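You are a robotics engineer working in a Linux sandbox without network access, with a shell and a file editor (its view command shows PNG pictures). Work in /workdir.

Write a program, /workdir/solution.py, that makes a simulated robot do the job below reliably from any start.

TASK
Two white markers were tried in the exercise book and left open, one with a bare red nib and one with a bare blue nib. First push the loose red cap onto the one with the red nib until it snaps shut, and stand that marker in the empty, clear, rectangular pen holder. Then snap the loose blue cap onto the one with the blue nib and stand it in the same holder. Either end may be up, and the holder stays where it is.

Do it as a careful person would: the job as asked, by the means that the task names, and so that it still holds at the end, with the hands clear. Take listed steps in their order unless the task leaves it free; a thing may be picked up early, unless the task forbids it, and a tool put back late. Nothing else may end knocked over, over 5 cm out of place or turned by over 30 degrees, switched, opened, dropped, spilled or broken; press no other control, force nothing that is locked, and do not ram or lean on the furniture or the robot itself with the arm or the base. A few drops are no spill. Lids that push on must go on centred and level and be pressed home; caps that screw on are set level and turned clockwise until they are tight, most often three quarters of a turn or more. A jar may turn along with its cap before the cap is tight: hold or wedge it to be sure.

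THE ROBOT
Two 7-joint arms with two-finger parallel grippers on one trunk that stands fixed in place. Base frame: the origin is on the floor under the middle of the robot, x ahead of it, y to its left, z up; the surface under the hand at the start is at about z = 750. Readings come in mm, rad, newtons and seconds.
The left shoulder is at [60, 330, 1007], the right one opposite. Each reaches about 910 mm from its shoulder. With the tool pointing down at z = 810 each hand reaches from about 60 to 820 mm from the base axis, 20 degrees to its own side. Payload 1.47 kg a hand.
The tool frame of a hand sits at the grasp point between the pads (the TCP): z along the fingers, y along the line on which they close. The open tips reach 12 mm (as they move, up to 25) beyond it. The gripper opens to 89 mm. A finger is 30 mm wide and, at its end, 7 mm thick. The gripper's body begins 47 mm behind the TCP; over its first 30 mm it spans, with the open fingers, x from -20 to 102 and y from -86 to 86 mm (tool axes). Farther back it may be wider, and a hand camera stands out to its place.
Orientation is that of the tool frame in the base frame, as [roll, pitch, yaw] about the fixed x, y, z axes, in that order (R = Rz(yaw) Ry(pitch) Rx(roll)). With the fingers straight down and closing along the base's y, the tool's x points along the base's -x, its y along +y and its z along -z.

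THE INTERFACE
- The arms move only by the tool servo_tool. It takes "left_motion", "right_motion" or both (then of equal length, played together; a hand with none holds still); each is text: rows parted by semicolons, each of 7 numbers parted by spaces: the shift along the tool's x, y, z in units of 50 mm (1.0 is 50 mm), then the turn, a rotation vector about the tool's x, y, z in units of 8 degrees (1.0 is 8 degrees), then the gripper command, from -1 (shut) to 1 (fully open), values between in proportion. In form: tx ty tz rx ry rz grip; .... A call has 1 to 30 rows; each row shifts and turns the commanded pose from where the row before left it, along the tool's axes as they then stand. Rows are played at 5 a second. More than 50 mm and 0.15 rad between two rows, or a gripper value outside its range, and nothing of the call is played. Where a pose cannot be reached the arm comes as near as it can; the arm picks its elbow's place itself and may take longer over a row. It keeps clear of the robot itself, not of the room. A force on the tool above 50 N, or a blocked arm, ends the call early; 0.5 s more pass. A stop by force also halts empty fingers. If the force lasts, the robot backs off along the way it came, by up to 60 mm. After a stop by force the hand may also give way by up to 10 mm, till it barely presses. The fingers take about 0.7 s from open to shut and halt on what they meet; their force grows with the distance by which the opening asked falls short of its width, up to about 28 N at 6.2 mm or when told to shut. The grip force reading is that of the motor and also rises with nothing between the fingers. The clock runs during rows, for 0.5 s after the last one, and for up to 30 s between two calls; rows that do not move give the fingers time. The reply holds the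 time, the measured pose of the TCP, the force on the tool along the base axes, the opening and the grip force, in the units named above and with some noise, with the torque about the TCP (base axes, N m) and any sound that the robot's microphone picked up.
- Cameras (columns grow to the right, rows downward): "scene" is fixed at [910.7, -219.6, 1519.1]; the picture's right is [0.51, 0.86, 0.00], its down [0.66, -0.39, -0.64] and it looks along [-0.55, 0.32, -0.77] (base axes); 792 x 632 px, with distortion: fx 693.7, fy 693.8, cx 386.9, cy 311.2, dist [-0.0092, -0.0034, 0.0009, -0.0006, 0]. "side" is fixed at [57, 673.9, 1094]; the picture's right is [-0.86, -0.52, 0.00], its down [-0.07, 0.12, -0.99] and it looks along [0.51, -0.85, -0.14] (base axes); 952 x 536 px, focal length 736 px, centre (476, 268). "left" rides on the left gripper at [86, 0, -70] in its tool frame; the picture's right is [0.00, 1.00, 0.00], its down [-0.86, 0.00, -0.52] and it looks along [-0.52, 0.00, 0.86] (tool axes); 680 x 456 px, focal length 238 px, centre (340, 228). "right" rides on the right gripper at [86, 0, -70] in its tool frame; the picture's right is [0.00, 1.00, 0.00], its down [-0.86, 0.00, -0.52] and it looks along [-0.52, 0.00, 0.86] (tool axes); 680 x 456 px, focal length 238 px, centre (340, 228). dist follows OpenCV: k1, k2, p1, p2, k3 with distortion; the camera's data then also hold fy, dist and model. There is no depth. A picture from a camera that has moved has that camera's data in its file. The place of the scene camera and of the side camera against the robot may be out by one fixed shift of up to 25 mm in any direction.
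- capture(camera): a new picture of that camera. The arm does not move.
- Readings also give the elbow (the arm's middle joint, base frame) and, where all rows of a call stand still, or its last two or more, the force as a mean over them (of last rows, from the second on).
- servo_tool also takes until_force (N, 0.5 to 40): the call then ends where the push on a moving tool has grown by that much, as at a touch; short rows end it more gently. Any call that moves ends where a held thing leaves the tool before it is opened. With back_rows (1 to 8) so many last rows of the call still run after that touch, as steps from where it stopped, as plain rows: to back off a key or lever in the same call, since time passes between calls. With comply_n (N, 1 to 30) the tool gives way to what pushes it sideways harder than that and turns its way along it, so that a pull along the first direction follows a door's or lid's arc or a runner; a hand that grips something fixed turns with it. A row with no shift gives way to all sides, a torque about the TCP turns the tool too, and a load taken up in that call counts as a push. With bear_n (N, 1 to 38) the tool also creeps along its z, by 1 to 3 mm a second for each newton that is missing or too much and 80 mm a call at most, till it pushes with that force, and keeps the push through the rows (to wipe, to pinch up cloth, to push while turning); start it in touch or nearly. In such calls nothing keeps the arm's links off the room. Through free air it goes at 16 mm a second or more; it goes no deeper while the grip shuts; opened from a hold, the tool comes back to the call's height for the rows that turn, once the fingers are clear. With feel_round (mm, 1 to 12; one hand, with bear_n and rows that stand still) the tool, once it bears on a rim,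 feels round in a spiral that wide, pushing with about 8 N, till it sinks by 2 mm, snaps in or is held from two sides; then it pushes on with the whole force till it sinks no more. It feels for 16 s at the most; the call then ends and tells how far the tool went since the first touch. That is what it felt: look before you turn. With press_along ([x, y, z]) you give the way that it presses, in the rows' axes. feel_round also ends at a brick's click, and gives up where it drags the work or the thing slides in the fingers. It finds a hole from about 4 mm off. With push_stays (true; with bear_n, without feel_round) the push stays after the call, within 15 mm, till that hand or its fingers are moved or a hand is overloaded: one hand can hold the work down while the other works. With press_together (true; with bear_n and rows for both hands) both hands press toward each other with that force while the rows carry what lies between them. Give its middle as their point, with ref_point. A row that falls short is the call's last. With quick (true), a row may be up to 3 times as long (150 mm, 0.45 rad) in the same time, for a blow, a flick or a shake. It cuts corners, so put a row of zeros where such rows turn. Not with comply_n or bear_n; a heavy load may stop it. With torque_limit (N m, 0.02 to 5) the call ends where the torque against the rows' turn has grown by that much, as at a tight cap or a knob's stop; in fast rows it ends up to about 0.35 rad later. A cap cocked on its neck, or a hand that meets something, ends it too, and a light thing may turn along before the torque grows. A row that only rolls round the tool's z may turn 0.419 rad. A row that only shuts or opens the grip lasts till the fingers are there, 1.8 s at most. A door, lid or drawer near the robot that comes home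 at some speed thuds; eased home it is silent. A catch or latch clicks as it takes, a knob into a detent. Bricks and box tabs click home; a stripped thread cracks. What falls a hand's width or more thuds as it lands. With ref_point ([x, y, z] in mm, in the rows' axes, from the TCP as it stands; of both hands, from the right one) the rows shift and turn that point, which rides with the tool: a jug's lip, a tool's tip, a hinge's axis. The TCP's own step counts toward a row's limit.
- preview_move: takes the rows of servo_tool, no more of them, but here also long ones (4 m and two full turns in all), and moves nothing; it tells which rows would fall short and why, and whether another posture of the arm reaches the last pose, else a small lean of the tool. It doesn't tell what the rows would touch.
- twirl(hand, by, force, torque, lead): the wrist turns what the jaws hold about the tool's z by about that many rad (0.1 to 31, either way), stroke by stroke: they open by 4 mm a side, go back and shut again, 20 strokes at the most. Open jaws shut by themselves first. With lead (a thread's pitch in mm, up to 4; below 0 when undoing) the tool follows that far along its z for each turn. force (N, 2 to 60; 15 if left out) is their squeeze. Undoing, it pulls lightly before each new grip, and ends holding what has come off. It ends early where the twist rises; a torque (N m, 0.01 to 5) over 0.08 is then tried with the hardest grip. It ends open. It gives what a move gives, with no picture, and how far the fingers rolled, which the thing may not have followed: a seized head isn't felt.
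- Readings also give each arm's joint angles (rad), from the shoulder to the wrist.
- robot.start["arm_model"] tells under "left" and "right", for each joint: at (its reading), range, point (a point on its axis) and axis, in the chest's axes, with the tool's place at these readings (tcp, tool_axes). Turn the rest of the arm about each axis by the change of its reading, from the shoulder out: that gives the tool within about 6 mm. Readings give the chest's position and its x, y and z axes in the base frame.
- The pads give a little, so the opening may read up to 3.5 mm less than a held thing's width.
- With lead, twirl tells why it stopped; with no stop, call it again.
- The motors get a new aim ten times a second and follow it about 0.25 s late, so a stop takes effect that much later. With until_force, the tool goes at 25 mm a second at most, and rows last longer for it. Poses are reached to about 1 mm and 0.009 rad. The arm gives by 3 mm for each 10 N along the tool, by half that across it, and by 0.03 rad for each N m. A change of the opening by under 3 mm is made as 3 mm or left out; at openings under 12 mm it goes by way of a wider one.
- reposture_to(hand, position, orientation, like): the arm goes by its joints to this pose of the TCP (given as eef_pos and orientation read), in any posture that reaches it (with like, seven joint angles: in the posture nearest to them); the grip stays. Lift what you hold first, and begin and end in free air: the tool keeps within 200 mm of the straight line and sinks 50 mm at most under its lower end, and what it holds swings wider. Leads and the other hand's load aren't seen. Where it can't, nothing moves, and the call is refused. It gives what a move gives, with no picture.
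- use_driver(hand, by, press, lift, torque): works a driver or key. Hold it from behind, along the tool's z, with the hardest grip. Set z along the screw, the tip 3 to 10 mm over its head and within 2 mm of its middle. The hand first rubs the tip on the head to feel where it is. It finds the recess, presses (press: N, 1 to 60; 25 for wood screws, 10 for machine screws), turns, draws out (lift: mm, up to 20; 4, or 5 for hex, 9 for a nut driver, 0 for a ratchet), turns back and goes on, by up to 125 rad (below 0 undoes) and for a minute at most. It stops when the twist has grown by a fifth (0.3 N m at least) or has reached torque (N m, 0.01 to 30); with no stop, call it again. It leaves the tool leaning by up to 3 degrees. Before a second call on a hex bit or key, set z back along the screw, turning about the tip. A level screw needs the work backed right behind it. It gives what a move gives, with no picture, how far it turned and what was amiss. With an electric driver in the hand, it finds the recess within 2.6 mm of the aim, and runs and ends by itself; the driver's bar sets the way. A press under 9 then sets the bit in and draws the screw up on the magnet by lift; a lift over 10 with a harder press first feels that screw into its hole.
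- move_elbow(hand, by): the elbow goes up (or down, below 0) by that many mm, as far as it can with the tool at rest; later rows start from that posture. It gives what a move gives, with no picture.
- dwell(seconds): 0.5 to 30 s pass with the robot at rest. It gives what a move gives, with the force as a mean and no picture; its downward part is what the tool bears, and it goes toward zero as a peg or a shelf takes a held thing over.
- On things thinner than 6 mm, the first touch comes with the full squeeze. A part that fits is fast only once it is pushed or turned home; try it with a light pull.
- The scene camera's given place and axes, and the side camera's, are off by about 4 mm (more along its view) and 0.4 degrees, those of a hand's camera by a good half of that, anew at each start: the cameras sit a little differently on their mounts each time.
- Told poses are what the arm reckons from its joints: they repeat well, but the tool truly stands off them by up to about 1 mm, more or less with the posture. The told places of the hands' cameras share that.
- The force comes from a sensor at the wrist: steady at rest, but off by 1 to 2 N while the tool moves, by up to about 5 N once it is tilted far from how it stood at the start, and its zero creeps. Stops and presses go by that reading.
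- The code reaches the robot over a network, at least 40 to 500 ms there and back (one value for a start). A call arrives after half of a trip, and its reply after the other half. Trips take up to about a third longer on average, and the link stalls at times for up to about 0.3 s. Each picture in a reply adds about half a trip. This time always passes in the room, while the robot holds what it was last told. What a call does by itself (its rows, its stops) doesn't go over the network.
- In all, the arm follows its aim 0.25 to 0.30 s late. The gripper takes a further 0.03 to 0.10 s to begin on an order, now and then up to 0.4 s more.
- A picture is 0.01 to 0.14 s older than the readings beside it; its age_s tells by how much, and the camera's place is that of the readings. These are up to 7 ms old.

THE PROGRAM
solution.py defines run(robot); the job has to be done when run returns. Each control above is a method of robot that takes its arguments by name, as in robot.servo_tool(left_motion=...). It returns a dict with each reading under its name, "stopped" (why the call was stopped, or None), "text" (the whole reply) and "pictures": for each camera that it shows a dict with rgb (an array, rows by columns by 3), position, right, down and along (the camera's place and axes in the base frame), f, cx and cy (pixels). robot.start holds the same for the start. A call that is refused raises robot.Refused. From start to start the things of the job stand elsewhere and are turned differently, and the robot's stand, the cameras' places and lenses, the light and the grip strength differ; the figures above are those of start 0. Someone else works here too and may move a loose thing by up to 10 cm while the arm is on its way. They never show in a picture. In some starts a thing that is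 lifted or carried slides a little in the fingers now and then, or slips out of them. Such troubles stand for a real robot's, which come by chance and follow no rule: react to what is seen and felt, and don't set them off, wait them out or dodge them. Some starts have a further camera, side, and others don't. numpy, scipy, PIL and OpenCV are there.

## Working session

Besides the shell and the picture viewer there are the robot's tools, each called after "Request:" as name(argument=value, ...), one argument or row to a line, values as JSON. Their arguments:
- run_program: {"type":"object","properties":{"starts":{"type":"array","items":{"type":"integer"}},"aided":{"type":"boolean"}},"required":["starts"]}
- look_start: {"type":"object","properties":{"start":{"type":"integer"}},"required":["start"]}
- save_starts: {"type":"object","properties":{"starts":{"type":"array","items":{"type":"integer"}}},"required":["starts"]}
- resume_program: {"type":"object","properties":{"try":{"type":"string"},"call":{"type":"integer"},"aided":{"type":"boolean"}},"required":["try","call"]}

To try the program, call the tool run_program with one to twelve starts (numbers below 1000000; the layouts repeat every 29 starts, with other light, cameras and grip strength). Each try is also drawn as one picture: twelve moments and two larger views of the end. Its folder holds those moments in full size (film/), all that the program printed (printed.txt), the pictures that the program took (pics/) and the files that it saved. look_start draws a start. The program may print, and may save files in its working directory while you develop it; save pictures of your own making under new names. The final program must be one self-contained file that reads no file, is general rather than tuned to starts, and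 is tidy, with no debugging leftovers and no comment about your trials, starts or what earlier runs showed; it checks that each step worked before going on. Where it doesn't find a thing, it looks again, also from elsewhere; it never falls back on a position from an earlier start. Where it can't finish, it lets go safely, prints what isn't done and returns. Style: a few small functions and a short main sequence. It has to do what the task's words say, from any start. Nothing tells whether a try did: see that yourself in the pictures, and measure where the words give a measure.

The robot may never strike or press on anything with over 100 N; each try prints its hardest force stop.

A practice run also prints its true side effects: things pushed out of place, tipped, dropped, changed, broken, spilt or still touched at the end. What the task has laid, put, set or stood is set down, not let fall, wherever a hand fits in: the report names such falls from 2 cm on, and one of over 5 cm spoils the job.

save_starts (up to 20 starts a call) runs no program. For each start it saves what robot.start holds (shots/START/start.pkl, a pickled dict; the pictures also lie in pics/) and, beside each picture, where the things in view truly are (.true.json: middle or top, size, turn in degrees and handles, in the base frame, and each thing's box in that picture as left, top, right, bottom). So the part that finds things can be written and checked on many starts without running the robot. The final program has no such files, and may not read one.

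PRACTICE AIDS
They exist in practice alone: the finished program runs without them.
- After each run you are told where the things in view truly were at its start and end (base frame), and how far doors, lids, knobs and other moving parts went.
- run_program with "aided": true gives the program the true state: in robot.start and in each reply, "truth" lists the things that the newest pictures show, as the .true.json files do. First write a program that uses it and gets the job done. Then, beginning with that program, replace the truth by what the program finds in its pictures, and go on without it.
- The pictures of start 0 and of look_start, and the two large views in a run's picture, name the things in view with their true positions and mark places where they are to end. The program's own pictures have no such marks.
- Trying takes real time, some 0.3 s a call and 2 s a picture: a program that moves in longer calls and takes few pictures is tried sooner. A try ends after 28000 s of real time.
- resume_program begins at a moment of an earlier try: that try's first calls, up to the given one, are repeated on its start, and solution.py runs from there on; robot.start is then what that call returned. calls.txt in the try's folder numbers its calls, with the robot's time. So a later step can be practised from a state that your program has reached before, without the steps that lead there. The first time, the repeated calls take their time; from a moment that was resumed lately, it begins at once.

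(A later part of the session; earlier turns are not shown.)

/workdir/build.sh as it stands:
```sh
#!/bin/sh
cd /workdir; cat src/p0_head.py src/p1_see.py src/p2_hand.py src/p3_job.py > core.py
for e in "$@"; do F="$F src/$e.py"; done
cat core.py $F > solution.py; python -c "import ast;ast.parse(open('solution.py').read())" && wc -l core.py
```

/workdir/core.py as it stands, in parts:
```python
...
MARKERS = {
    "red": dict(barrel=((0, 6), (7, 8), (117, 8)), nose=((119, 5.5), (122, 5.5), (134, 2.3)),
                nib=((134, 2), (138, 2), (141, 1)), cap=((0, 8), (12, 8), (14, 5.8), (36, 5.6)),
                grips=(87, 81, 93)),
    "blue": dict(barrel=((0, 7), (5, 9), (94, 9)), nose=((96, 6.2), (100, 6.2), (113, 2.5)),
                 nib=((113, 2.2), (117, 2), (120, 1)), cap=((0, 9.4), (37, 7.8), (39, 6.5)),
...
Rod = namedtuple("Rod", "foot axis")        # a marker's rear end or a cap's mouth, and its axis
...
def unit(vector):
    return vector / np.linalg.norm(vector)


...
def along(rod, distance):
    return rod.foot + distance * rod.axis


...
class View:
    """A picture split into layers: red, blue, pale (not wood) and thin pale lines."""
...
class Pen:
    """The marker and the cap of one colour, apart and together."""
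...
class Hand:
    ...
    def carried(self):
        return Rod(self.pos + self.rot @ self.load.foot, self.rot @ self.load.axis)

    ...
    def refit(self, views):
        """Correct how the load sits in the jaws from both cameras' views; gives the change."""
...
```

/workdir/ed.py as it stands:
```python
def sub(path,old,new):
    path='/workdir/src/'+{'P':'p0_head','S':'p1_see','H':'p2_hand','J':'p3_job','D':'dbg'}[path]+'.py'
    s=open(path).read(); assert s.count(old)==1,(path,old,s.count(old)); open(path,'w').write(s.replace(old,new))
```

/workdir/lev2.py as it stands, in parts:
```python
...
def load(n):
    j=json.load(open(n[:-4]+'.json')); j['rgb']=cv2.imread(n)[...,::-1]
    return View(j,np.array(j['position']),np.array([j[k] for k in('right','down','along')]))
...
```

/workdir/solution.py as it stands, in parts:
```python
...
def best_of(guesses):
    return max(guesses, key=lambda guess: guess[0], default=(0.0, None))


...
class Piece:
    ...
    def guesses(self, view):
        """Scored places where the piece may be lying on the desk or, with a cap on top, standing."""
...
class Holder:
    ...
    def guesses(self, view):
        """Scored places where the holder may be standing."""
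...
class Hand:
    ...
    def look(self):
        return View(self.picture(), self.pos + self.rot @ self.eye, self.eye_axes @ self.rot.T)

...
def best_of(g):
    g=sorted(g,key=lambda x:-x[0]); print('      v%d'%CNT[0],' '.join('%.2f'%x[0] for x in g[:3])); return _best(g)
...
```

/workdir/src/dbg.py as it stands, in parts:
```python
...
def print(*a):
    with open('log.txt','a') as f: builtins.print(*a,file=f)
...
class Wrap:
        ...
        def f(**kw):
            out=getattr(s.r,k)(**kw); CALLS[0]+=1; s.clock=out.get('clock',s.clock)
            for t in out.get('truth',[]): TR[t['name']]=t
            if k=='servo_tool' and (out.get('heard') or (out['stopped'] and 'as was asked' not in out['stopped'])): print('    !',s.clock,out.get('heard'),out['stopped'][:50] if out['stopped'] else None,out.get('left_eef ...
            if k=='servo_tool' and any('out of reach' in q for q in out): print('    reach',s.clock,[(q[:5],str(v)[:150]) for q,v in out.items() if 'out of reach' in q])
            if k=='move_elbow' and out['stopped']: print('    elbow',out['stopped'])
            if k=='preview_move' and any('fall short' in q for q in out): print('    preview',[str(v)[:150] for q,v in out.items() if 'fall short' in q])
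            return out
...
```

```bash
cd /workdir && grep -vE '^      v|^  found|snap None' runs/036_start106/log.txt | cut -c1-150 | sed -n '11,50p'; ls runs/036_start106/*stand_in* | xargs -n1 basename | tr '\n' ' '
```

```text
  laid down
  chose left [583.2 120.7 783.2] [-89.  -7. 150.] room 9
  grab left red cap 11.5 err [1.5 5.3 1. ] tilt 90/94 yaw 101/175.0 t 224.1 call 102
  chose left [613.2 205.3 782.7] [ 105.     0.  -118.7] room 74
  feel left True left [-0.  -0.3 21.6] foot [619.8 179.8 755.4] F [0.6 0.1 2.1] el 1201 J1 0.29 J2 0.70 J7 -2.52
  chose right [ 641.4 -237.5  776.5] [  99.5    0.  -180. ] room 63
  grab right red open marker 15.5 err [ 2.6 -0.5  0. ] tilt 90/90 yaw -90/11.0 t 287.2 call 128
  chose left [622.5 180.7 789. ] [-180.    0.  180.] room 71
  grab left red cap 14.8 err [1.7 0.1 0. ] tilt 0/0 yaw 0/58.0 t 314.1 call 140
  chose right [602.4 281.6 838.7] [-82.6   0.  -90. ] room 34
  feel right True left [ 0.7  0.1 18.4] foot [600.7 300.1 752.4] F [0.3 3.9 3.2] el 1001 J1 0.48 J2 1.42 J7 -2.21
  refit red open marker v15 score 0.66 [-1.7  0.   0. ] err [-0.4  0.1  0.2] tilt 0/0 yaw 115/-83.0
  refit red cap v15 score 0.74 [0.4 0.  0.2] err [ 1.8 -1.1 -0.5] tilt 0/0 yaw 147/35.0
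  feel left True left [0.5 0.3 8.2] foot [601.1 300.4 867.9] F [ 0.2 -0.4  1.6] el 1269 J1 0.46 J2 0.33 J7 -0.45
  feel left True left [-0.  -0.3  8.5] foot  F [ 0.  -0.2  0.7] el 1273 J1 0.45 J2 0.30 J7 -0.44
  press True 23 [-2.5  0.1 24.9] [-2.4  0.2 26. ] [-3.8 -0.2 26.9] [ 0.1 -0.5 -0.3] [596.3 300.1 941.1]
  grab left red capped marker 14.1 err [-0.6  0.6  0.6] tilt 0/0 yaw 93/-83.0 t 411.3 call 188
  chose left [ 694.1  -70.8 1074.6] [ 147.7    0.  -134.9] room 63
  refit red capped marker v17 score 0.41 [-0.8  2.6 -0.4] err [-0.1 -0.8 -1. ] tilt 1/0 yaw -31/-93.0
  feel left True left [-0.8  0.3 13.9] foot [699.7 -74.7 751.8] F [ 0.6 -0.5  1.7] el 1213 J1 0.58 J2 0.63 J7 -0.09
  feel left False left [-0.1  0.4 -0.5] foot [700.1 -74.5 753.3] F [ 0.4 -0.2  0.7] el 1189 J1 0.64 J2 0.74 J7 -0.04
  in holder True [[712.0, -86.0, 824.0], 13] t 493.5
  chose right [ 533.1 -109.3  776.5] [-92.8   0.  180. ] room 39
  grab right blue open marker 17.8 err [-0.9  0.7  0. ] tilt 90/90 yaw 87/-3.0 t 538.9 call 252
  chose left [531.  120.7 789. ] [-180.    0.  180.] room 145
  grab left blue cap 19.6 err [ 0.8 -1.   0.5] tilt 0/0 yaw 0/-91.0 t 566.2 call 264
  chose right [521.8 -18.1 822.1] [-84.3   0.  -90.1] room 39
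  feel right True left [ 0.6  0.2 18.1] foot [520.5   0.4 752.2] F [0.4 4.3 2.8] el 1172 J1 0.12 J2 0.81 J7 -2.72
  refit blue open marker v27 score 0.66 [-1.5  0.6  0.2] err [-0.5  0.1  0.7] tilt 0/1 yaw -83/-84.0
  refit blue cap v27 score 0.76 [ 0.9  0.  -1.3] err [ 1.6 -0.4 -0.3] tilt 3/1 yaw -23/-115.0
  feel left True left [ 0.1 -0.   8.2] foot [520.7   0.7 844.9] F [ 0.9 -1.   1.6] el 1262 J1 0.53 J2 0.37 J7 0.25
  feel left True left [ 1.1 -0.4  8.8] foot  F [-0.2  0.1  1.8] el 1259 J1 0.52 J2 0.38 J7 0.24
  press True 15 [-1.5  1.1 14.4] [-1.8  1.  15.6] [-2.2  1.9 16.3] [0.2 0.4 0.8] [519.    0.7 922.3]
  grab left blue capped marker 19.6 err [0.2 0.6 0.7] tilt 0/0 yaw -83/-84.0 t 649.7 call 306
  chose left [ 654.1  -78.6 1051.9] [ 145.5    0.  -134.9] room 52
  refit blue capped marker v29 score 0.55 [-1.1  1.5 -4.1] err [-7.3  4.2 -1.1] tilt 8/0 yaw -34/-94.0
  feel left True left [-1.1 -0.1 13.8] foot [659.4 -83.2 751.8] F [ 1.  -0.4  2.1] el 1214 J1 0.65 J2 0.62 J7 0.09
  feel left False left [-0.1  0.8 -0.9] foot [659.6 -83.2 753.2] F [ 1.2 -0.4  1.6] el 1206 J1 0.63 J2 0.66 J7 0.10
  in holder True [[657.0, -78.0, 813.0], 16] t 729.0
END t 733.5 calls 346
v17_l_stand_in_holder.pkl v18_r_stand_in_holder.pkl v29_l_stand_in_holder.pkl v30_r_stand_in_holder.pkl 
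```

```bash
cd /workdir && cat > rf.py <<'E'
import pickle,glob,sys,numpy as np
from multiprocessing import Pool
from core import *
class Stub(Hand):
    def __init__(s,pos,rot,piece,load): s._p,s._r,s.piece,s.load,s.side=pos,rot,piece,Rod(*load),'left'
    pos=property(lambda s:s._p); rot=property(lambda s:s._r)
TN={'red':'red whiteboard marker','blue':'blue big-tank marker'}
def one(f):
    n=int(f.split('/')[-1].split('_')[0][1:]); g=glob.glob(f.rsplit('/',1)[0]+'/v%02d_r_stand_in_holder.pkl'%(n+1))
    if not g: return
    a,b=(pickle.load(open(x,'rb')) for x in (f,g[0])); pos,rot,name,load=a['hands'][1]
    c='red' if 'red' in name else 'blue'; pen=Pen(c,**MARKERS[c]); m,k=(np.array(b['T'][TN[c]+e]['centre']) for e in('',' cap'))
    true=m-unit(k-m)*pen.marker.length/2; out=[]
    rng=np.random.default_rng(n)
    for slide in (0,1):
        ld=Rod(*load)
        if slide:
            R=Rotation.from_rotvec([0,rng.choice([-12,12]),0],degrees=True); mk=along(ld,pen.whole.mark)+[rng.uniform(-5,5),0,rng.uniform(-5,5)]
            ld=Rod(mk-pen.whole.mark*R.apply(ld.axis),R.apply(ld.axis))
        for use in ((a,b),(b,)):
            h=Stub(pos,rot,pen.whole,ld)
            try: h.refit([View(p['pic'],p['eye'],p['axes']) for p in use]); e=h.carried.foot-true; out+=[np.linalg.norm(e[:2]),abs(e[2])]
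            except Trouble: out+=[99,99]
    return f[5:-22],out
if __name__=='__main__':
    fs=sorted(glob.glob('runs/02[5-9]_*/v*_l_stand_in_holder.pkl')+glob.glob('runs/03*/v*_l_stand_in_holder.pkl'))
    R=[r for r in Pool(6).map(one,fs) if r]; A=np.array([r[1] for r in R]); np.set_printoptions(precision=1,suppress=True,linewidth=150)
    print(len(R),'columns: (both xy z, watcher xy z) as is, then with a wrong belief'); print('median',np.median(A,0)); print('90%',np.percentile(A,90,0)); print('max',A.max(0))
    for n,o in R:
        if max(o[::2])>7: print(n,np.array(o))
E
OMP_NUM_THREADS=1 python rf.py
```

```text
73 columns: (both xy z, watcher xy z) as is, then with a wrong belief
median [1.7 1.5 1.5 1.2 2.  1.7 1.6 1.1]
90% [3.4 3.3 2.9 2.2 3.7 3.5 2.9 2.2]
max [17.8  4.4  3.8  3.5 27.6  5.6  3.6  4. ]
027_start19/v23 [12.9  0.9  1.7  0.4  2.   0.1  1.7  0.2]
029_start19/v17 [ 2.3  0.5  0.4  1.9 17.6  0.5  1.   0.8]
036_start106/v17 [ 1.7  1.   1.7  1.4 27.6  2.4  1.7  1.1]
036_start106/v29 [17.8  0.5  2.6  1.6 17.5  0.5  2.9  1.7]
```

```bash
cd /workdir && python - <<'E'
from ed import sub
sub('J','''        views = capper.look(), watcher.look()
        capper.refit(views)
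        score, box = best_of(guess for view in views for guess in self.holder.guesses(view))
''','''        above, beside = capper.look(), watcher.look()
        capper.refit([beside])
        score, box = best_of(guess for view in (above, beside) for guess in self.holder.guesses(view))
''')
sub('H','''from both cameras' views; gives the change''','''from these views; gives the change''')
sub('J','''        """Lower the hand's load till it touches the desk, in the best of these poses."""''','''        """Lower the hand's load to the desk in the best of these poses; the other hand makes way."""''')
sub('H','''        """Open the jaws a little; gives the piece that they held."""''','''        """Open the jaws a little; gives the piece that they held."""''')
E
./build.sh && cp solution.py final_v2.py && awk 'length>120' solution.py | wc -l && grep -cE "truth|pickle|log\.txt" solution.py
```

```text
936 core.py
0
0
```

Request:
run_program(
  starts=[113,114,115,116,117,118,119,120,121,122,123,124],
)

```text
start 113: the program ran to its end; ended at 444 s after 273 calls; force stops 0; side effects: none; picture: runs/037_start113/film.png
truly, at the start (base frame, mm): red whiteboard marker middle [620.0, -241.0, 758.0], turned 117.0 degrees; pen holder middle [463.0, 28.0, 801.0], turned 96.0 degrees; blue big-tank marker middle [533.0, -170.0, 759.0], turned 86.0 degrees; blue big-tank marker cap middle [530.0, 69.0, 769.0], turned -90.0 degrees
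truly, at the end (base frame, mm): red whiteboard marker middle [477.0, 2.0, 824.0], turned -97.0 degrees; pen holder middle [461.0, 29.0, 801.0], turned 97.0 degrees; blue big-tank marker middle [449.0, 53.0, 814.0], turned -96.0 degrees; scale tare key middle [773.0, 235.0, 766.0], slid to -0.0 (shut 0.0, open 2.0); blue big-tank marker cap middle [441.0, 57.0, 865.0], turned -128.0 degrees; desk scale middle [856.0, 280.0, 759.0], turned -98.0 degrees; red whiteboard marker cap middle [488.0, -3.0, 886.0], turned -114.0 degrees; charging pad middle [750.0, -585.0, 754.0], turned -90.0 degrees; exercise book's right page middle [857.0, -140.0, 754.0], its own corners [[744.0, -84.0, 752.0], [761.0, -221.0, 754.0], [970.0, -195.0, 753.0], [952.0, -58.0, 752.0]], 100% lying open; exercise book middle [857.0, -141.0, 752.0], turned -83.0 degrees; controller back button middle [978.0, -337.0, 786.0], slid to -0.0 (shut 0.0, open 2.0); game controller middle [962.0, -337.0, 768.0], turned -90.0 degrees; controller pairing button middle [990.0, -321.0, 786.0], slid to -0.0 (shut 0.0, open 2.0); thumb stick middle [1006.0, -324.0, 793.0], turned to 0.0 degrees (shut 0.0, open 20.0); charging pad lead middle [851.0, -628.0, 752.0]; red permanent marker middle [984.0, -214.0, 758.0], turned -76.0 degrees
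truly, parts that move: right desk drawer slides from 0 (shut) to 320 (open) mm: 0 at the start, 0 to 0 on the way, 0 at the end; scale power key slides from 0 (shut) to 2 (open) mm: -0 at the start, -0 to -0 on the way, -0 at the end; left desk drawer slides from 0 (shut) to 320 (open) mm: 0 at the start, 0 to 0 on the way, 0 at the end; exercise book cover turns from 180 (shut) to 0 (open) degrees: 0 at the start, 0 to 0 on the way, 0 at the end; scale tare key slides from 0 (shut) to 2 (open) mm: -0 at the start, -0 to -0 on the way, -0 at the end; controller back button slides from 0 (shut) to 2 (open) mm: -0 at the start, -0 to -0 on the way, -0 at the end; controller pairing button slides from 0 (shut) to 2 (open) mm: -0 at the start, -0 to -0 on the way, -0 at the end; thumb stick turns from 0 (shut) to 20 (open) degrees: 0 at the start, 0 to 0 on the way, 0 at the end

start 114: the program ran to its end; ended at 355 s after 246 calls; force stops 0; side effects: none; picture: runs/037_start114/film.png
truly, at the start (base frame, mm): red whiteboard marker middle [520.0, -191.0, 758.0], turned 117.0 degrees; pen holder middle [372.0, 20.0, 801.0], turned -161.0 degrees; blue big-tank marker middle [433.0, -120.0, 759.0], turned 86.0 degrees; blue big-tank marker cap middle [430.0, 119.0, 769.0], turned -90.0 degrees; red whiteboard marker cap middle [550.0, 150.0, 768.0], turned -90.0 degrees
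truly, at the end (base frame, mm): red whiteboard marker middle [520.0, -191.0, 758.0], turned 117.0 degrees; pen holder middle [372.0, 20.0, 801.0], turned -161.0 degrees; blue big-tank marker middle [433.0, -120.0, 759.0], turned 86.0 degrees; scale tare key middle [673.0, 285.0, 766.0], slid to -0.0 (shut 0.0, open 2.0); red whiteboard marker cap middle [550.0, 150.0, 768.0], turned -90.0 degrees; scale power key middle [688.0, 396.0, 766.0], slid to -0.0 (shut 0.0, open 2.0); blue big-tank marker cap middle [430.0, 119.0, 769.0], turned -90.0 degrees; charging pad middle [650.0, -535.0, 754.0], turned -90.0 degrees; desk scale middle [756.0, 329.0, 759.0], turned -98.0 degrees; exercise book's right page middle [757.0, -90.0, 754.0], its own corners [[644.0, -35.0, 752.0], [661.0, -171.0, 754.0], [870.0, -145.0, 753.0], [852.0, -8.0, 752.0]], 100% lying open; charging pad lead middle [750.0, -579.0, 752.0]; exercise book middle [757.0, -91.0, 752.0], turned -83.0 degrees; game controller middle [862.0, -287.0, 768.0], turned -90.0 degrees; exercise book's left page middle [739.0, 49.0, 754.0], its own corners [[627.0, 104.0, 753.0], [644.0, -33.0, 752.0], [852.0, -6.0, 752.0], [835.0, 130.0, 756.0]], 100% lying open; exercise book cover middle [740.0, 47.0, 752.0], turned to 0.0 degrees (shut 180.0, open 0.0); small whiteboard middle [700.0, 660.0, 753.0], turned -87.0 degrees
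truly, parts that move: scale tare key slides from 0 (shut) to 2 (open) mm: -0 at the start, -0 to -0 on the way, -0 at the end; scale power key slides from 0 (shut) to 2 (open) mm: -0 at the start, -0 to -0 on the way, -0 at the end; exercise book cover turns from 180 (shut) to 0 (open) degrees: 0 at the start, 0 to 0 on the way, 0 at the end; controller pairing button slides from 0 (shut) to 2 (open) mm: -0 at the start, -0 to -0 on the way, -0 at the end; controller back button slides from 0 (shut) to 2 (open) mm: -0 at the start, -0 to -0 on the way, -0 at the end
the red open marker is not found
the red open marker is not found
the red open marker is not found
Not done: the red marker is neither capped nor in the holder.
Not done: the blue marker is neither capped nor in the holder.

start 115: the program ran to its end; ended at 453 s after 255 calls; force stops 0; side effects: none; picture: runs/037_start115/film.png
truly, at the start (base frame, mm): red whiteboard marker middle [570.0, -191.0, 758.0], turned 117.0 degrees; pen holder middle [422.0, 11.0, 801.0], turned -158.0 degrees; blue big-tank marker middle [483.0, -120.0, 759.0], turned 86.0 degrees; blue big-tank marker cap middle [480.0, 119.0, 769.0], turned -90.0 degrees; red whiteboard marker cap middle [600.0, 150.0, 768.0], turned -90.0 degrees; scale tare key middle [723.0, 285.0, 766.0], slid to -0.0 (shut 0.0, open 2.0)
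truly, at the end (base frame, mm): red whiteboard marker middle [450.0, 11.0, 824.0], turned -98.0 degrees; pen holder middle [420.0, 11.0, 801.0], turned -157.0 degrees; blue big-tank marker middle [393.0, 11.0, 814.0], turned -104.0 degrees; scale tare key middle [723.0, 285.0, 766.0], slid to -0.0 (shut 0.0, open 2.0); scale power key middle [738.0, 396.0, 766.0], slid to -0.0 (shut 0.0, open 2.0); charging pad middle [700.0, -535.0, 754.0], turned -90.0 degrees; desk scale middle [806.0, 329.0, 759.0], turned -98.0 degrees; red whiteboard marker cap middle [462.0, 3.0, 885.0], turned -131.0 degrees; blue big-tank marker cap middle [385.0, 15.0, 866.0], turned -149.0 degrees; exercise book's right page middle [807.0, -90.0, 754.0], its own corners [[694.0, -35.0, 752.0], [711.0, -171.0, 754.0], [920.0, -145.0, 753.0], [902.0, -8.0, 752.0]], 100% lying open; charging pad lead middle [800.0, -579.0, 752.0]; exercise book middle [807.0, -91.0, 752.0], turned -83.0 degrees; exercise book's left page middle [789.0, 49.0, 754.0], its own corners [[677.0, 104.0, 753.0], [694.0, -33.0, 752.0], [902.0, -6.0, 752.0], [885.0, 130.0, 756.0]], 100% lying open; exercise book cover middle [790.0, 47.0, 752.0], turned to 0.0 degrees (shut 180.0, open 0.0); small whiteboard middle [750.0, 660.0, 753.0], turned -87.0 degrees
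truly, parts that move: scale tare key slides from 0 (shut) to 2 (open) mm: -0 at the start, -0 to -0 on the way, -0 at the end; scale power key slides from 0 (shut) to 2 (open) mm: -0 at the start, -0 to -0 on the way, -0 at the end; exercise book cover turns from 180 (shut) to 0 (open) degrees: 0 at the start, 0 to 0 on the way, 0 at the end

start 116: the program ran to its end; ended at 481 s after 276 calls; force stops 0; side effects: none; picture: runs/037_start116/film.png
truly, at the start (base frame, mm): red whiteboard marker middle [570.0, -141.0, 758.0], turned 117.0 degrees; pen holder middle [581.0, 85.0, 801.0], turned 178.0 degrees; blue big-tank marker middle [483.0, -70.0, 759.0], turned 86.0 degrees; blue big-tank marker cap middle [480.0, 169.0, 769.0], turned -90.0 degrees; red whiteboard marker cap middle [600.0, 200.0, 768.0], turned -90.0 degrees
truly, at the end (base frame, mm): red whiteboard marker middle [605.0, 74.0, 824.0], turned -84.0 degrees; pen holder middle [578.0, 87.0, 801.0], turned 177.0 degrees; blue big-tank marker middle [553.0, 98.0, 814.0], turned -86.0 degrees; blue big-tank marker cap middle [548.0, 105.0, 865.0], turned -117.0 degrees; scale tare key middle [723.0, 335.0, 766.0], slid to -0.0 (shut 0.0, open 2.0); red whiteboard marker cap middle [613.0, 62.0, 886.0], turned -117.0 degrees; scale power key middle [738.0, 446.0, 766.0], slid to -0.0 (shut 0.0, open 2.0); charging pad middle [700.0, -485.0, 754.0], turned -90.0 degrees; desk scale middle [806.0, 379.0, 759.0], turned -98.0 degrees; right desk drawer middle [579.0, -170.0, 652.0], slid to 0.0 (shut 0.0, open 320.0); charging pad lead middle [800.0, -529.0, 752.0]; exercise book's left page middle [789.0, 99.0, 754.0], its own corners [[677.0, 154.0, 753.0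], [694.0, 17.0, 752.0], [902.0, 44.0, 752.0], [885.0, 180.0, 756.0]], 100% lying open; exercise book cover middle [790.0, 97.0, 752.0], turned to 0.0 degrees (shut 180.0, open 0.0); game controller middle [912.0, -237.0, 768.0], turned -90.0 degrees; exercise book's right page middle [807.0, -40.0, 754.0], its own corners [[694.0, 15.0, 752.0], [711.0, -121.0, 754.0], [920.0, -95.0, 753.0], [902.0, 42.0, 752.0]], 100% lying open; exercise book middle [807.0, -41.0, 752.0], turned -83.0 degrees
truly, parts that move: right desk drawer slides from 0 (shut) to 320 (open) mm: 0 at the start, 0 to 0 on the way, 0 at the end; scale tare key slides from 0 (shut) to 2 (open) mm: -0 at the start, -0 to -0 on the way, -0 at the end; scale power key slides from 0 (shut) to 2 (open) mm: -0 at the start, -0 to -0 on the way, -0 at the end; left desk drawer slides from 0 (shut) to 320 (open) mm: 0 at the start, 0 to 0 on the way, 0 at the end; exercise book cover turns from 180 (shut) to 0 (open) degrees: 0 at the start, 0 to 0 on the way, 0 at the end; thumb stick turns from 0 (shut) to 20 (open) degrees: 0 at the start, 0 to 0 on the way, 0 at the end

start 117: the program ran to its end; ended at 444 s after 259 calls; force stops 0; side effects: none; picture: runs/037_start117/film.png
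truly, at the start (base frame, mm): red whiteboard marker middle [520.0, -141.0, 758.0], turned 117.0 degrees; pen holder middle [568.0, 103.0, 801.0], turned 9.0 degrees; blue big-tank marker middle [433.0, -70.0, 759.0], turned 86.0 degrees; blue big-tank marker cap middle [430.0, 169.0, 769.0], turned -90.0 degrees; red whiteboard marker cap middle [550.0, 200.0, 768.0], turned -90.0 degrees; scale tare key middle [673.0, 335.0, 766.0], slid to -0.0 (shut 0.0, open 2.0)
truly, at the end (base frame, mm): red whiteboard marker middle [599.0, 96.0, 824.0], turned -81.0 degrees; pen holder middle [569.0, 103.0, 801.0], turned 9.0 degrees; blue big-tank marker middle [542.0, 108.0, 814.0], turned -86.0 degrees; blue big-tank marker cap middle [535.0, 114.0, 865.0], turned -100.0 degrees; scale tare key middle [673.0, 335.0, 766.0], slid to -0.0 (shut 0.0, open 2.0); red whiteboard marker cap middle [607.0, 85.0, 886.0], turned -179.0 degrees; scale power key middle [688.0, 446.0, 766.0], slid to -0.0 (shut 0.0, open 2.0); charging pad middle [650.0, -485.0, 754.0], turned -90.0 degrees; desk scale middle [756.0, 379.0, 759.0], turned -98.0 degrees; right desk drawer middle [529.0, -170.0, 652.0], slid to 0.0 (shut 0.0, open 320.0); charging pad lead middle [750.0, -529.0, 752.0]; exercise book's left page middle [739.0, 99.0, 754.0], its own corners [[627.0, 154.0, 753.0], [644.0, 17.0, 752.0], [852.0, 44.0, 752.0], [835.0, 180.0, 756.0]], 100% lying open; exercise book cover middle [740.0, 97.0, 752.0], turned to 0.0 degrees (shut 180.0, open 0.0); game controller middle [862.0, -237.0, 768.0], turned -90.0 degrees; exercise book's right page middle [757.0, -40.0, 754.0], its own corners [[644.0, 15.0, 752.0], [661.0, -121.0, 754.0], [870.0, -95.0, 753.0], [852.0, 42.0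, 752.0]], 100% lying open; exercise book middle [757.0, -41.0, 752.0], turned -83.0 degrees
truly, parts that move: scale tare key slides from 0 (shut) to 2 (open) mm: -0 at the start, -0 to -0 on the way, -0 at the end; right desk drawer slides from 0 (shut) to 320 (open) mm: 0 at the start, 0 to 0 on the way, 0 at the end; thumb stick turns from 0 (shut) to 20 (open) degrees: 0 at the start, 0 to 0 on the way, 0 at the end; scale power key slides from 0 (shut) to 2 (open) mm: -0 at the start, -0 to -0 on the way, -0 at the end; exercise book cover turns from 180 (shut) to 0 (open) degrees: 0 at the start, 0 to 0 on the way, 0 at the end

start 118: the program ran to its end; ended at 601 s after 287 calls; force stops 0; side effects: none; picture: runs/037_start118/film.png
truly, at the start (base frame, mm): red whiteboard marker middle [570.0, -241.0, 758.0], turned 117.0 degrees; pen holder middle [503.0, -11.0, 801.0], turned -123.0 degrees; blue big-tank marker middle [483.0, -170.0, 759.0], turned 86.0 degrees; blue big-tank marker cap middle [480.0, 69.0, 769.0], turned -90.0 degrees; red whiteboard marker cap middle [600.0, 100.0, 768.0], turned -90.0 degrees
truly, at the end (base frame, mm): red whiteboard marker middle [498.0, -40.0, 824.0], turned -99.0 degrees; pen holder middle [503.0, -10.0, 801.0], turned -124.0 degrees; blue big-tank marker middle [511.0, 16.0, 814.0], turned -96.0 degrees; scale power key middle [738.0, 346.0, 766.0], slid to -0.0 (shut 0.0, open 2.0); scale tare key middle [723.0, 235.0, 766.0], slid to -0.0 (shut 0.0, open 2.0); red whiteboard marker cap middle [502.0, -51.0, 886.0], turned -132.0 degrees; blue big-tank marker cap middle [506.0, 26.0, 865.0], turned -99.0 degrees; desk scale middle [806.0, 279.0, 759.0], turned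 -98.0 degrees; charging pad middle [700.0, -585.0, 754.0], turned -90.0 degrees; exercise book's right page middle [807.0, -140.0, 754.0], its own corners [[694.0, -85.0, 752.0], [711.0, -221.0, 754.0], [920.0, -195.0, 753.0], [902.0, -58.0, 752.0]], 100% lying open; exercise book middle [807.0, -141.0, 752.0], turned -83.0 degrees; small whiteboard middle [750.0, 610.0, 753.0], turned -87.0 degrees; game controller middle [912.0, -337.0, 768.0], turned -90.0 degrees; charging pad lead middle [800.0, -629.0, 752.0]
truly, parts that move: right desk drawer slides from 0 (shut) to 320 (open) mm: 0 at the start, 0 to 0 on the way, 0 at the end; scale power key slides from 0 (shut) to 2 (open) mm: -0 at the start, -0 to -0 on the way, -0 at the end; scale tare key slides from 0 (shut) to 2 (open) mm: -0 at the start, -0 to -0 on the way, -0 at the end; left desk drawer slides from 0 (shut) to 320 (open) mm: 0 at the start, 0 to 0 on the way, 0 at the end; exercise book cover turns from 180 (shut) to 0 (open) degrees: 0 at the start, 0 to 0 on the way, 0 at the end

start 119: the program ran to its end; ended at 405 s after 246 calls; force stops 0; side effects: none; picture: runs/037_start119/film.png
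truly, at the start (base frame, mm): red whiteboard marker middle [620.0, -191.0, 758.0], turned 117.0 degrees; pen holder middle [657.0, 85.0, 801.0], turned 90.0 degrees; blue big-tank marker middle [533.0, -120.0, 759.0], turned 86.0 degrees; blue big-tank marker cap middle [530.0, 119.0, 769.0], turned -90.0 degrees
truly, at the end (base frame, mm): red whiteboard marker middle [669.0, 59.0, 824.0], turned -89.0 degrees; pen holder middle [656.0, 86.0, 801.0], turned 89.0 degrees; blue big-tank marker middle [648.0, 113.0, 814.0], turned -82.0 degrees; blue big-tank marker cap middle [640.0, 116.0, 866.0], turned -139.0 degrees; scale tare key middle [773.0, 285.0, 766.0], slid to -0.0 (shut 0.0, open 2.0); scale power key middle [788.0, 396.0, 766.0], slid to -0.0 (shut 0.0, open 2.0); red whiteboard marker cap middle [678.0, 49.0, 886.0], turned -29.0 degrees; charging pad middle [750.0, -535.0, 754.0], turned -90.0 degrees; desk scale middle [856.0, 329.0, 759.0], turned -98.0 degrees; right desk drawer middle [629.0, -220.0, 652.0], slid to 0.0 (shut 0.0, open 320.0); exercise book's right page middle [857.0, -90.0, 754.0], its own corners [[744.0, -35.0, 752.0], [761.0, -171.0, 754.0], [970.0, -145.0, 753.0], [952.0, -8.0, 752.0]], 100% lying open; charging pad lead middle [850.0, -579.0, 752.0]; exercise book middle [857.0, -91.0, 752.0], turned -83.0 degrees; game controller middle [962.0, -287.0, 768.0], turned -90.0 degrees; exercise book's left page middle [839.0, 49.0, 754.0], its own corners [[727.0, 104.0, 753.0], [744.0, -33.0, 752.0], [952.0, -6.0, 752.0], [935.0, 130.0, 756.0]], 100% lying open; exercise book cover middle [840.0, 47.0, 752.0], turned to 0.0 degrees (shut 180.0, open 0.0)
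truly, parts that move: right desk drawer slides from 0 (shut) to 320 (open) mm: 0 at the start, 0 to 0 on the way, 0 at the end; scale tare key slides from 0 (shut) to 2 (open) mm: -0 at the start, -0 to -0 on the way, -0 at the end; left desk drawer slides from 0 (shut) to 320 (open) mm: 0 at the start, 0 to 0 on the way, 0 at the end; exercise book cover turns from 180 (shut) to 0 (open) degrees: 0 at the start, 0 to 0 on the way, 0 at the end; scale power key slides from 0 (shut) to 2 (open) mm: -0 at the start, -0 to -0 on the way, -0 at the end; thumb stick turns from 0 (shut) to 20 (open) degrees: 0 at the start, 0 to 0 on the way, 0 at the end

start 120: the program ran to its end; ended at 505 s after 259 calls; force stops 0; side effects: none; picture: runs/037_start120/film.png
truly, at the start (base frame, mm): red whiteboard marker middle [570.0, -241.0, 758.0], turned 117.0 degrees; pen holder middle [548.0, -2.0, 801.0], turned -107.0 degrees; blue big-tank marker middle [483.0, -170.0, 759.0], turned 86.0 degrees; blue big-tank marker cap middle [480.0, 69.0, 769.0], turned -90.0 degrees; red whiteboard marker cap middle [600.0, 100.0, 768.0], turned -90.0 degrees
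truly, at the end (base frame, mm): red whiteboard marker middle [551.0, -31.0, 823.0], turned -97.0 degrees; pen holder middle [548.0, -1.0, 801.0], turned -107.0 degrees; blue big-tank marker middle [547.0, 26.0, 814.0], turned -93.0 degrees; scale power key middle [738.0, 346.0, 766.0], slid to -0.0 (shut 0.0, open 2.0); scale tare key middle [723.0, 235.0, 766.0], slid to -0.0 (shut 0.0, open 2.0); red whiteboard marker cap middle [560.0, -43.0, 885.0], turned -172.0 degrees; blue big-tank marker cap middle [540.0, 33.0, 865.0], turned -123.0 degrees; right desk drawer middle [579.0, -270.0, 652.0], slid to 0.0 (shut 0.0, open 320.0); desk scale middle [806.0, 279.0, 759.0], turned -98.0 degrees; charging pad middle [700.0, -585.0, 754.0], turned -90.0 degrees; exercise book's right page middle [807.0, -140.0, 754.0], its own corners [[694.0, -85.0, 752.0], [711.0, -221.0, 754.0], [920.0, -195.0, 753.0], [902.0, -58.0, 752.0]], 100% lying open; exercise book middle [807.0, -141.0, 752.0], turned -83.0 degrees; small whiteboard middle [750.0, 610.0, 753.0], turned -87.0 degrees; game controller middle [912.0, -337.0, 768.0], turned -90.0 degrees; charging pad lead middle [800.0, -629.0, 752.0]; thumb stick middle [956.0, -324.0, 793.0], turned to 0.0 degrees (shut 0.0, open 20.0)
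truly, parts that move: right desk drawer slides from 0 (shut) to 320 (open) mm: 0 at the start, 0 to 0 on the way, 0 at the end; scale power key slides from 0 (shut) to 2 (open) mm: -0 at the start, -0 to -0 on the way, -0 at the end; scale tare key slides from 0 (shut) to 2 (open) mm: -0 at the start, -0 to -0 on the way, -0 at the end; left desk drawer slides from 0 (shut) to 320 (open) mm: 0 at the start, 0 to 0 on the way, 0 at the end; exercise book cover turns from 180 (shut) to 0 (open) degrees: 0 at the start, 0 to 0 on the way, 0 at the end; thumb stick turns from 0 (shut) to 20 (open) degrees: 0 at the start, 0 to 0 on the way, 0 at the end

start 121: the program ran to its end; ended at 522 s after 264 calls; force stops 0; side effects: none; picture: runs/037_start121/film.png
truly, at the start (base frame, mm): red whiteboard marker middle [570.0, -241.0, 758.0], turned 117.0 degrees; pen holder middle [611.0, 17.0, 801.0], turned -6.0 degrees; blue big-tank marker middle [483.0, -170.0, 759.0], turned 86.0 degrees; blue big-tank marker cap middle [480.0, 69.0, 769.0], turned -90.0 degrees; red whiteboard marker cap middle [600.0, 100.0, 768.0], turned -90.0 degrees
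truly, at the end (base frame, mm): red whiteboard marker middle [635.0, 4.0, 824.0], turned -90.0 degrees; pen holder middle [608.0, 18.0, 801.0], turned -6.0 degrees; blue big-tank marker middle [584.0, 31.0, 814.0], turned -91.0 degrees; scale power key middle [738.0, 346.0, 766.0], slid to -0.0 (shut 0.0, open 2.0); scale tare key middle [723.0, 235.0, 766.0], slid to -0.0 (shut 0.0, open 2.0); blue big-tank marker cap middle [580.0, 38.0, 866.0], turned -137.0 degrees; desk scale middle [806.0, 279.0, 759.0], turned -98.0 degrees; red whiteboard marker cap middle [641.0, -8.0, 886.0], turned 153.0 degrees; charging pad middle [700.0, -585.0, 754.0], turned -90.0 degrees; exercise book's right page middle [807.0, -140.0, 754.0], its own corners [[694.0, -85.0, 752.0], [711.0, -221.0, 754.0], [920.0, -195.0, 753.0], [902.0, -58.0, 752.0]], 100% lying open; exercise book middle [807.0, -141.0, 752.0], turned -83.0 degrees; small whiteboard middle [750.0, 610.0, 753.0], turned -87.0 degrees; game controller middle [912.0, -337.0, 768.0], turned -90.0 degrees; charging pad lead middle [800.0, -629.0, 752.0]
truly, parts that move: right desk drawer slides from 0 (shut) to 320 (open) mm: 0 at the start, 0 to 0 on the way, 0 at the end; scale power key slides from 0 (shut) to 2 (open) mm: -0 at the start, -0 to -0 on the way, -0 at the end; scale tare key slides from 0 (shut) to 2 (open) mm: -0 at the start, -0 to -0 on the way, -0 at the end; left desk drawer slides from 0 (shut) to 320 (open) mm: 0 at the start, 0 to 0 on the way, 0 at the end; exercise book cover turns from 180 (shut) to 0 (open) degrees: 0 at the start, 0 to 0 on the way, 0 at the end

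start 122: the program ran to its end; ended at 460 s after 255 calls; force stops 0; side effects: none; picture: runs/037_start122/film.png
truly, at the start (base frame, mm): red whiteboard marker middle [520.0, -191.0, 758.0], turned 117.0 degrees; pen holder middle [525.0, -70.0, 801.0], turned 126.0 degrees; blue big-tank marker middle [433.0, -120.0, 759.0], turned 86.0 degrees; blue big-tank marker cap middle [430.0, 119.0, 769.0], turned -90.0 degrees; red whiteboard marker cap middle [550.0, 150.0, 768.0], turned -90.0 degrees
truly, at the end (base frame, mm): red whiteboard marker middle [551.0, -86.0, 824.0], turned -93.0 degrees; pen holder middle [525.0, -70.0, 801.0], turned 126.0 degrees; blue big-tank marker middle [502.0, -55.0, 814.0], turned -100.0 degrees; scale tare key middle [673.0, 285.0, 766.0], slid to -0.0 (shut 0.0, open 2.0); red whiteboard marker cap middle [565.0, -85.0, 886.0], turned -127.0 degrees; scale power key middle [688.0, 396.0, 766.0], slid to -0.0 (shut 0.0, open 2.0); blue big-tank marker cap middle [493.0, -55.0, 865.0], turned -131.0 degrees; desk scale middle [756.0, 329.0, 759.0], turned -98.0 degrees; charging pad middle [650.0, -535.0, 754.0], turned -90.0 degrees; right desk drawer middle [529.0, -220.0, 652.0], slid to 0.0 (shut 0.0, open 320.0); exercise book's right page middle [757.0, -90.0, 754.0], its own corners [[644.0, -35.0, 752.0], [661.0, -171.0, 754.0], [870.0, -145.0, 753.0], [852.0, -8.0, 752.0]], 100% lying open; charging pad lead middle [750.0, -579.0, 752.0]; exercise book middle [757.0, -91.0, 752.0], turned -83.0 degrees; game controller middle [862.0, -287.0, 768.0], turned -90.0 degrees; exercise book's left page middle [739.0, 49.0, 754.0], its own corners [[627.0, 104.0, 753.0], [644.0, -33.0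, 752.0], [852.0, -6.0, 752.0], [835.0, 130.0, 756.0]], 100% lying open; exercise book cover middle [740.0, 47.0, 752.0], turned to 0.0 degrees (shut 180.0, open 0.0)
truly, parts that move: right desk drawer slides from 0 (shut) to 320 (open) mm: 0 at the start, 0 to 0 on the way, 0 at the end; thumb stick turns from 0 (shut) to 20 (open) degrees: 0 at the start, 0 to 0 on the way, 0 at the end; scale tare key slides from 0 (shut) to 2 (open) mm: -0 at the start, -0 to -0 on the way, -0 at the end; scale power key slides from 0 (shut) to 2 (open) mm: -0 at the start, -0 to -0 on the way, -0 at the end; exercise book cover turns from 180 (shut) to 0 (open) degrees: 0 at the start, 0 to 0 on the way, 0 at the end; controller back button slides from 0 (shut) to 2 (open) mm: -0 at the start, -0 to -0 on the way, -0 at the end; controller pairing button slides from 0 (shut) to 2 (open) mm: -0 at the start, -0 to -0 on the way, -0 at the end

start 123: the program ran to its end; ended at 502 s after 265 calls; force stops 0; side effects: none; picture: runs/037_start123/film.png
truly, at the start (base frame, mm): red whiteboard marker middle [620.0, -191.0, 758.0], turned 117.0 degrees; pen holder middle [511.0, 5.0, 801.0], turned -178.0 degrees; blue big-tank marker middle [533.0, -120.0, 759.0], turned 86.0 degrees; blue big-tank marker cap middle [530.0, 119.0, 769.0], turned -90.0 degrees
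truly, at the end (base frame, mm): red whiteboard marker middle [539.0, -5.0, 823.0], turned -93.0 degrees; pen holder middle [511.0, 5.0, 801.0], turned -178.0 degrees; blue big-tank marker middle [485.0, 14.0, 814.0], turned -97.0 degrees; scale tare key middle [773.0, 285.0, 766.0], slid to -0.0 (shut 0.0, open 2.0); scale power key middle [788.0, 396.0, 766.0], slid to -0.0 (shut 0.0, open 2.0); red whiteboard marker cap middle [547.0, -18.0, 885.0], turned -122.0 degrees; charging pad middle [750.0, -535.0, 754.0], turned -90.0 degrees; desk scale middle [856.0, 329.0, 759.0], turned -98.0 degrees; blue big-tank marker cap middle [480.0, 21.0, 866.0], turned -128.0 degrees; exercise book's right page middle [857.0, -90.0, 754.0], its own corners [[744.0, -35.0, 752.0], [761.0, -171.0, 754.0], [970.0, -145.0, 753.0], [952.0, -8.0, 752.0]], 100% lying open; charging pad lead middle [850.0, -579.0, 752.0]; exercise book middle [857.0, -91.0, 752.0], turned -83.0 degrees; exercise book's left page middle [839.0, 49.0, 754.0], its own corners [[727.0, 104.0, 753.0], [744.0, -33.0, 752.0], [952.0, -6.0, 752.0], [935.0, 130.0, 756.0]], 100% lying open; exercise book cover middle [840.0, 47.0, 752.0], turned to 0.0 degrees (shut 180.0, open 0.0); small whiteboard middle [800.0, 660.0, 753.0], turned -87.0 degrees
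truly, parts that move: right desk drawer slides from 0 (shut) to 320 (open) mm: 0 at the start, 0 to 0 on the way, 0 at the end; scale tare key slides from 0 (shut) to 2 (open) mm: -0 at the start, -0 to -0 on the way, -0 at the end; scale power key slides from 0 (shut) to 2 (open) mm: -0 at the start, -0 to -0 on the way, -0 at the end; left desk drawer slides from 0 (shut) to 320 (open) mm: 0 at the start, 0 to 0 on the way, 0 at the end; exercise book cover turns from 180 (shut) to 0 (open) degrees: 0 at the start, 0 to 0 on the way, 0 at the end

start 124: the program ran to its end; ended at 481 s after 259 calls; force stops 0; side effects: none; picture: runs/037_start124/film.png
truly, at the start (base frame, mm): red whiteboard marker middle [570.0, -141.0, 758.0], turned 117.0 degrees; pen holder middle [499.0, 57.0, 801.0], turned 151.0 degrees; blue big-tank marker middle [483.0, -70.0, 759.0], turned 86.0 degrees; blue big-tank marker cap middle [480.0, 169.0, 769.0], turned -90.0 degrees; red whiteboard marker cap middle [600.0, 200.0, 768.0], turned -90.0 degrees
truly, at the end (base frame, mm): red whiteboard marker middle [518.0, 33.0, 824.0], turned -91.0 degrees; pen holder middle [499.0, 57.0, 801.0], turned 151.0 degrees; blue big-tank marker middle [482.0, 78.0, 814.0], turned -92.0 degrees; scale tare key middle [723.0, 335.0, 766.0], slid to -0.0 (shut 0.0, open 2.0); blue big-tank marker cap middle [480.0, 87.0, 865.0], turned 179.0 degrees; charging pad middle [700.0, -485.0, 754.0], turned -90.0 degrees; red whiteboard marker cap middle [519.0, 20.0, 886.0], turned -120.0 degrees; desk scale middle [806.0, 379.0, 759.0], turned -98.0 degrees; right desk drawer middle [579.0, -170.0, 652.0], slid to 0.0 (shut 0.0, open 320.0); charging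 pad lead middle [800.0, -529.0, 752.0]; exercise book's left page middle [789.0, 99.0, 754.0], its own corners [[677.0, 154.0, 753.0], [694.0, 17.0, 752.0], [902.0, 44.0, 752.0], [885.0, 180.0, 756.0]], 100% lying open; exercise book cover middle [790.0, 97.0, 752.0], turned to 0.0 degrees (shut 180.0, open 0.0); game controller middle [912.0, -237.0, 768.0], turned -90.0 degrees; exercise book's right page middle [807.0, -40.0, 754.0], its own corners [[694.0, 15.0, 752.0], [711.0, -121.0, 754.0], [920.0, -95.0, 753.0], [902.0, 42.0, 752.0]], 100% lying open; exercise book middle [807.0, -41.0, 752.0], turned -83.0 degrees
truly, parts that move: right desk drawer slides from 0 (shut) to 320 (open) mm: 0 at the start, 0 to 0 on the way, 0 at the end; scale tare key slides from 0 (shut) to 2 (open) mm: -0 at the start, -0 to -0 on the way, -0 at the end; scale power key slides from 0 (shut) to 2 (open) mm: -0 at the start, -0 to -0 on the way, -0 at the end; left desk drawer slides from 0 (shut) to 320 (open) mm: 0 at the start, 0 to 0 on the way, 0 at the end; exercise book cover turns from 180 (shut) to 0 (open) degrees: 0 at the start, 0 to 0 on the way, 0 at the end
```

```bash
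cd /workdir && ls runs/037_start114 runs/037_start114/pics && cat runs/037_start114/printed.txt && cat lev2.py
```

```text
runs/037_start114:
calls.txt
film
film.png
pics
printed.txt
solution.py

runs/037_start114/pics:
000_left.json
000_left.png
000_right.json
000_right.png
000_scene.json
000_scene.png
000_side.json
000_side.png
010_right.json
010_right.png
011_right.json
011_right.png
019_left.json
019_left.png
020_left.json
020_left.png
028_left.json
028_left.png
033_left.json
033_left.png
041_right.json
041_right.png
045_right.json
045_right.png
053_left.json
053_left.png
060_right.json
060_right.png
065_right.json
065_right.png
070_right.json
070_right.png
078_left.json
078_left.png
085_right.json
085_right.png
090_right.json
090_right.png
095_right.json
095_right.png
102_left.json
102_left.png
109_right.json
109_right.png
114_right.json
114_right.png
121_left.json
121_left.png
126_left.json
126_left.png
133_right.json
133_right.png
138_right.json
138_right.png
145_left.json
145_left.png
152_right.json
152_right.png
156_right.json
156_right.png
160_right.json
160_right.png
167_left.json
167_left.png
174_right.json
174_right.png
178_right.json
178_right.png
183_right.json
183_right.png
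189_left.json
189_left.png
196_right.json
196_right.png
200_right.json
200_right.png
207_left.json
207_left.png
211_left.json
211_left.png
218_right.json
218_right.png
222_right.json
222_right.png
229_left.json
229_left.png
235_right.json
235_right.png
240_right.json
240_right.png
244_right.json
244_right.png
251_left.json
251_left.png
257_right.json
257_right.png
261_right.json
261_right.png
266_right.json
266_right.png
272_left.json
272_left.png
279_right.json
279_right.png
283_right.json
283_right.png
the red open marker is not found
the red open marker is not found
the red open marker is not found
Not done: the red marker is neither capped nor in the holder.
Not done: the blue marker is neither capped nor in the holder.
import json,cv2,glob,pickle,numpy as np
from core import *
np.set_printoptions(precision=1,suppress=True)
def load(n):
    j=json.load(open(n[:-4]+'.json')); j['rgb']=cv2.imread(n)[...,::-1]
    return View(j,np.array(j['position']),np.array([j[k] for k in('right','down','along')]))
cap=Pen('red',**MARKERS['red']).cap
for n in sorted(glob.glob('runs/033_start101/pics/*_left.png'))[15:40]:
    v=load(n)
    if v.eye[2]>950:
        s,r=best_of(cap.guesses(v))
        if s>cap.sure: cap.place,cap.seen_in=r,v
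    elif cap.place is not None:
        w=cap.seen_in.wood(at_height(along(cap.place,18),DESK)[None])[0]
        try: r=cap.last_look(v); print(n[-12:],'wood %.2f'%w,along(r,18))
        except Trouble as t: print(n[-12:],t)
# wood fraction round pieces that do lie on the desk
W={}
for f in sorted(glob.glob('runs/03[012]_*/v*_look_at.pkl')+glob.glob('runs/02[5679]_*/v*_look_at.pkl'))[::2]:
    p=pickle.load(open(f,'rb')); v=None
    for n,t in p['T'].items():
        if 'marker' in n and t['centre'][2]<771 and np.linalg.norm((p['eye']-t['centre'])[:2])<70:
            v=v or View(p['pic'],p['eye'],p['axes']); W.setdefault(n,[]).append(v.wood(at_height(t['centre'],DESK)[None])[0])
for n,w in W.items(): print(n,len(w),np.sort(w)[:6].round(2).tolist(),'median %.2f'%np.median(w))
```

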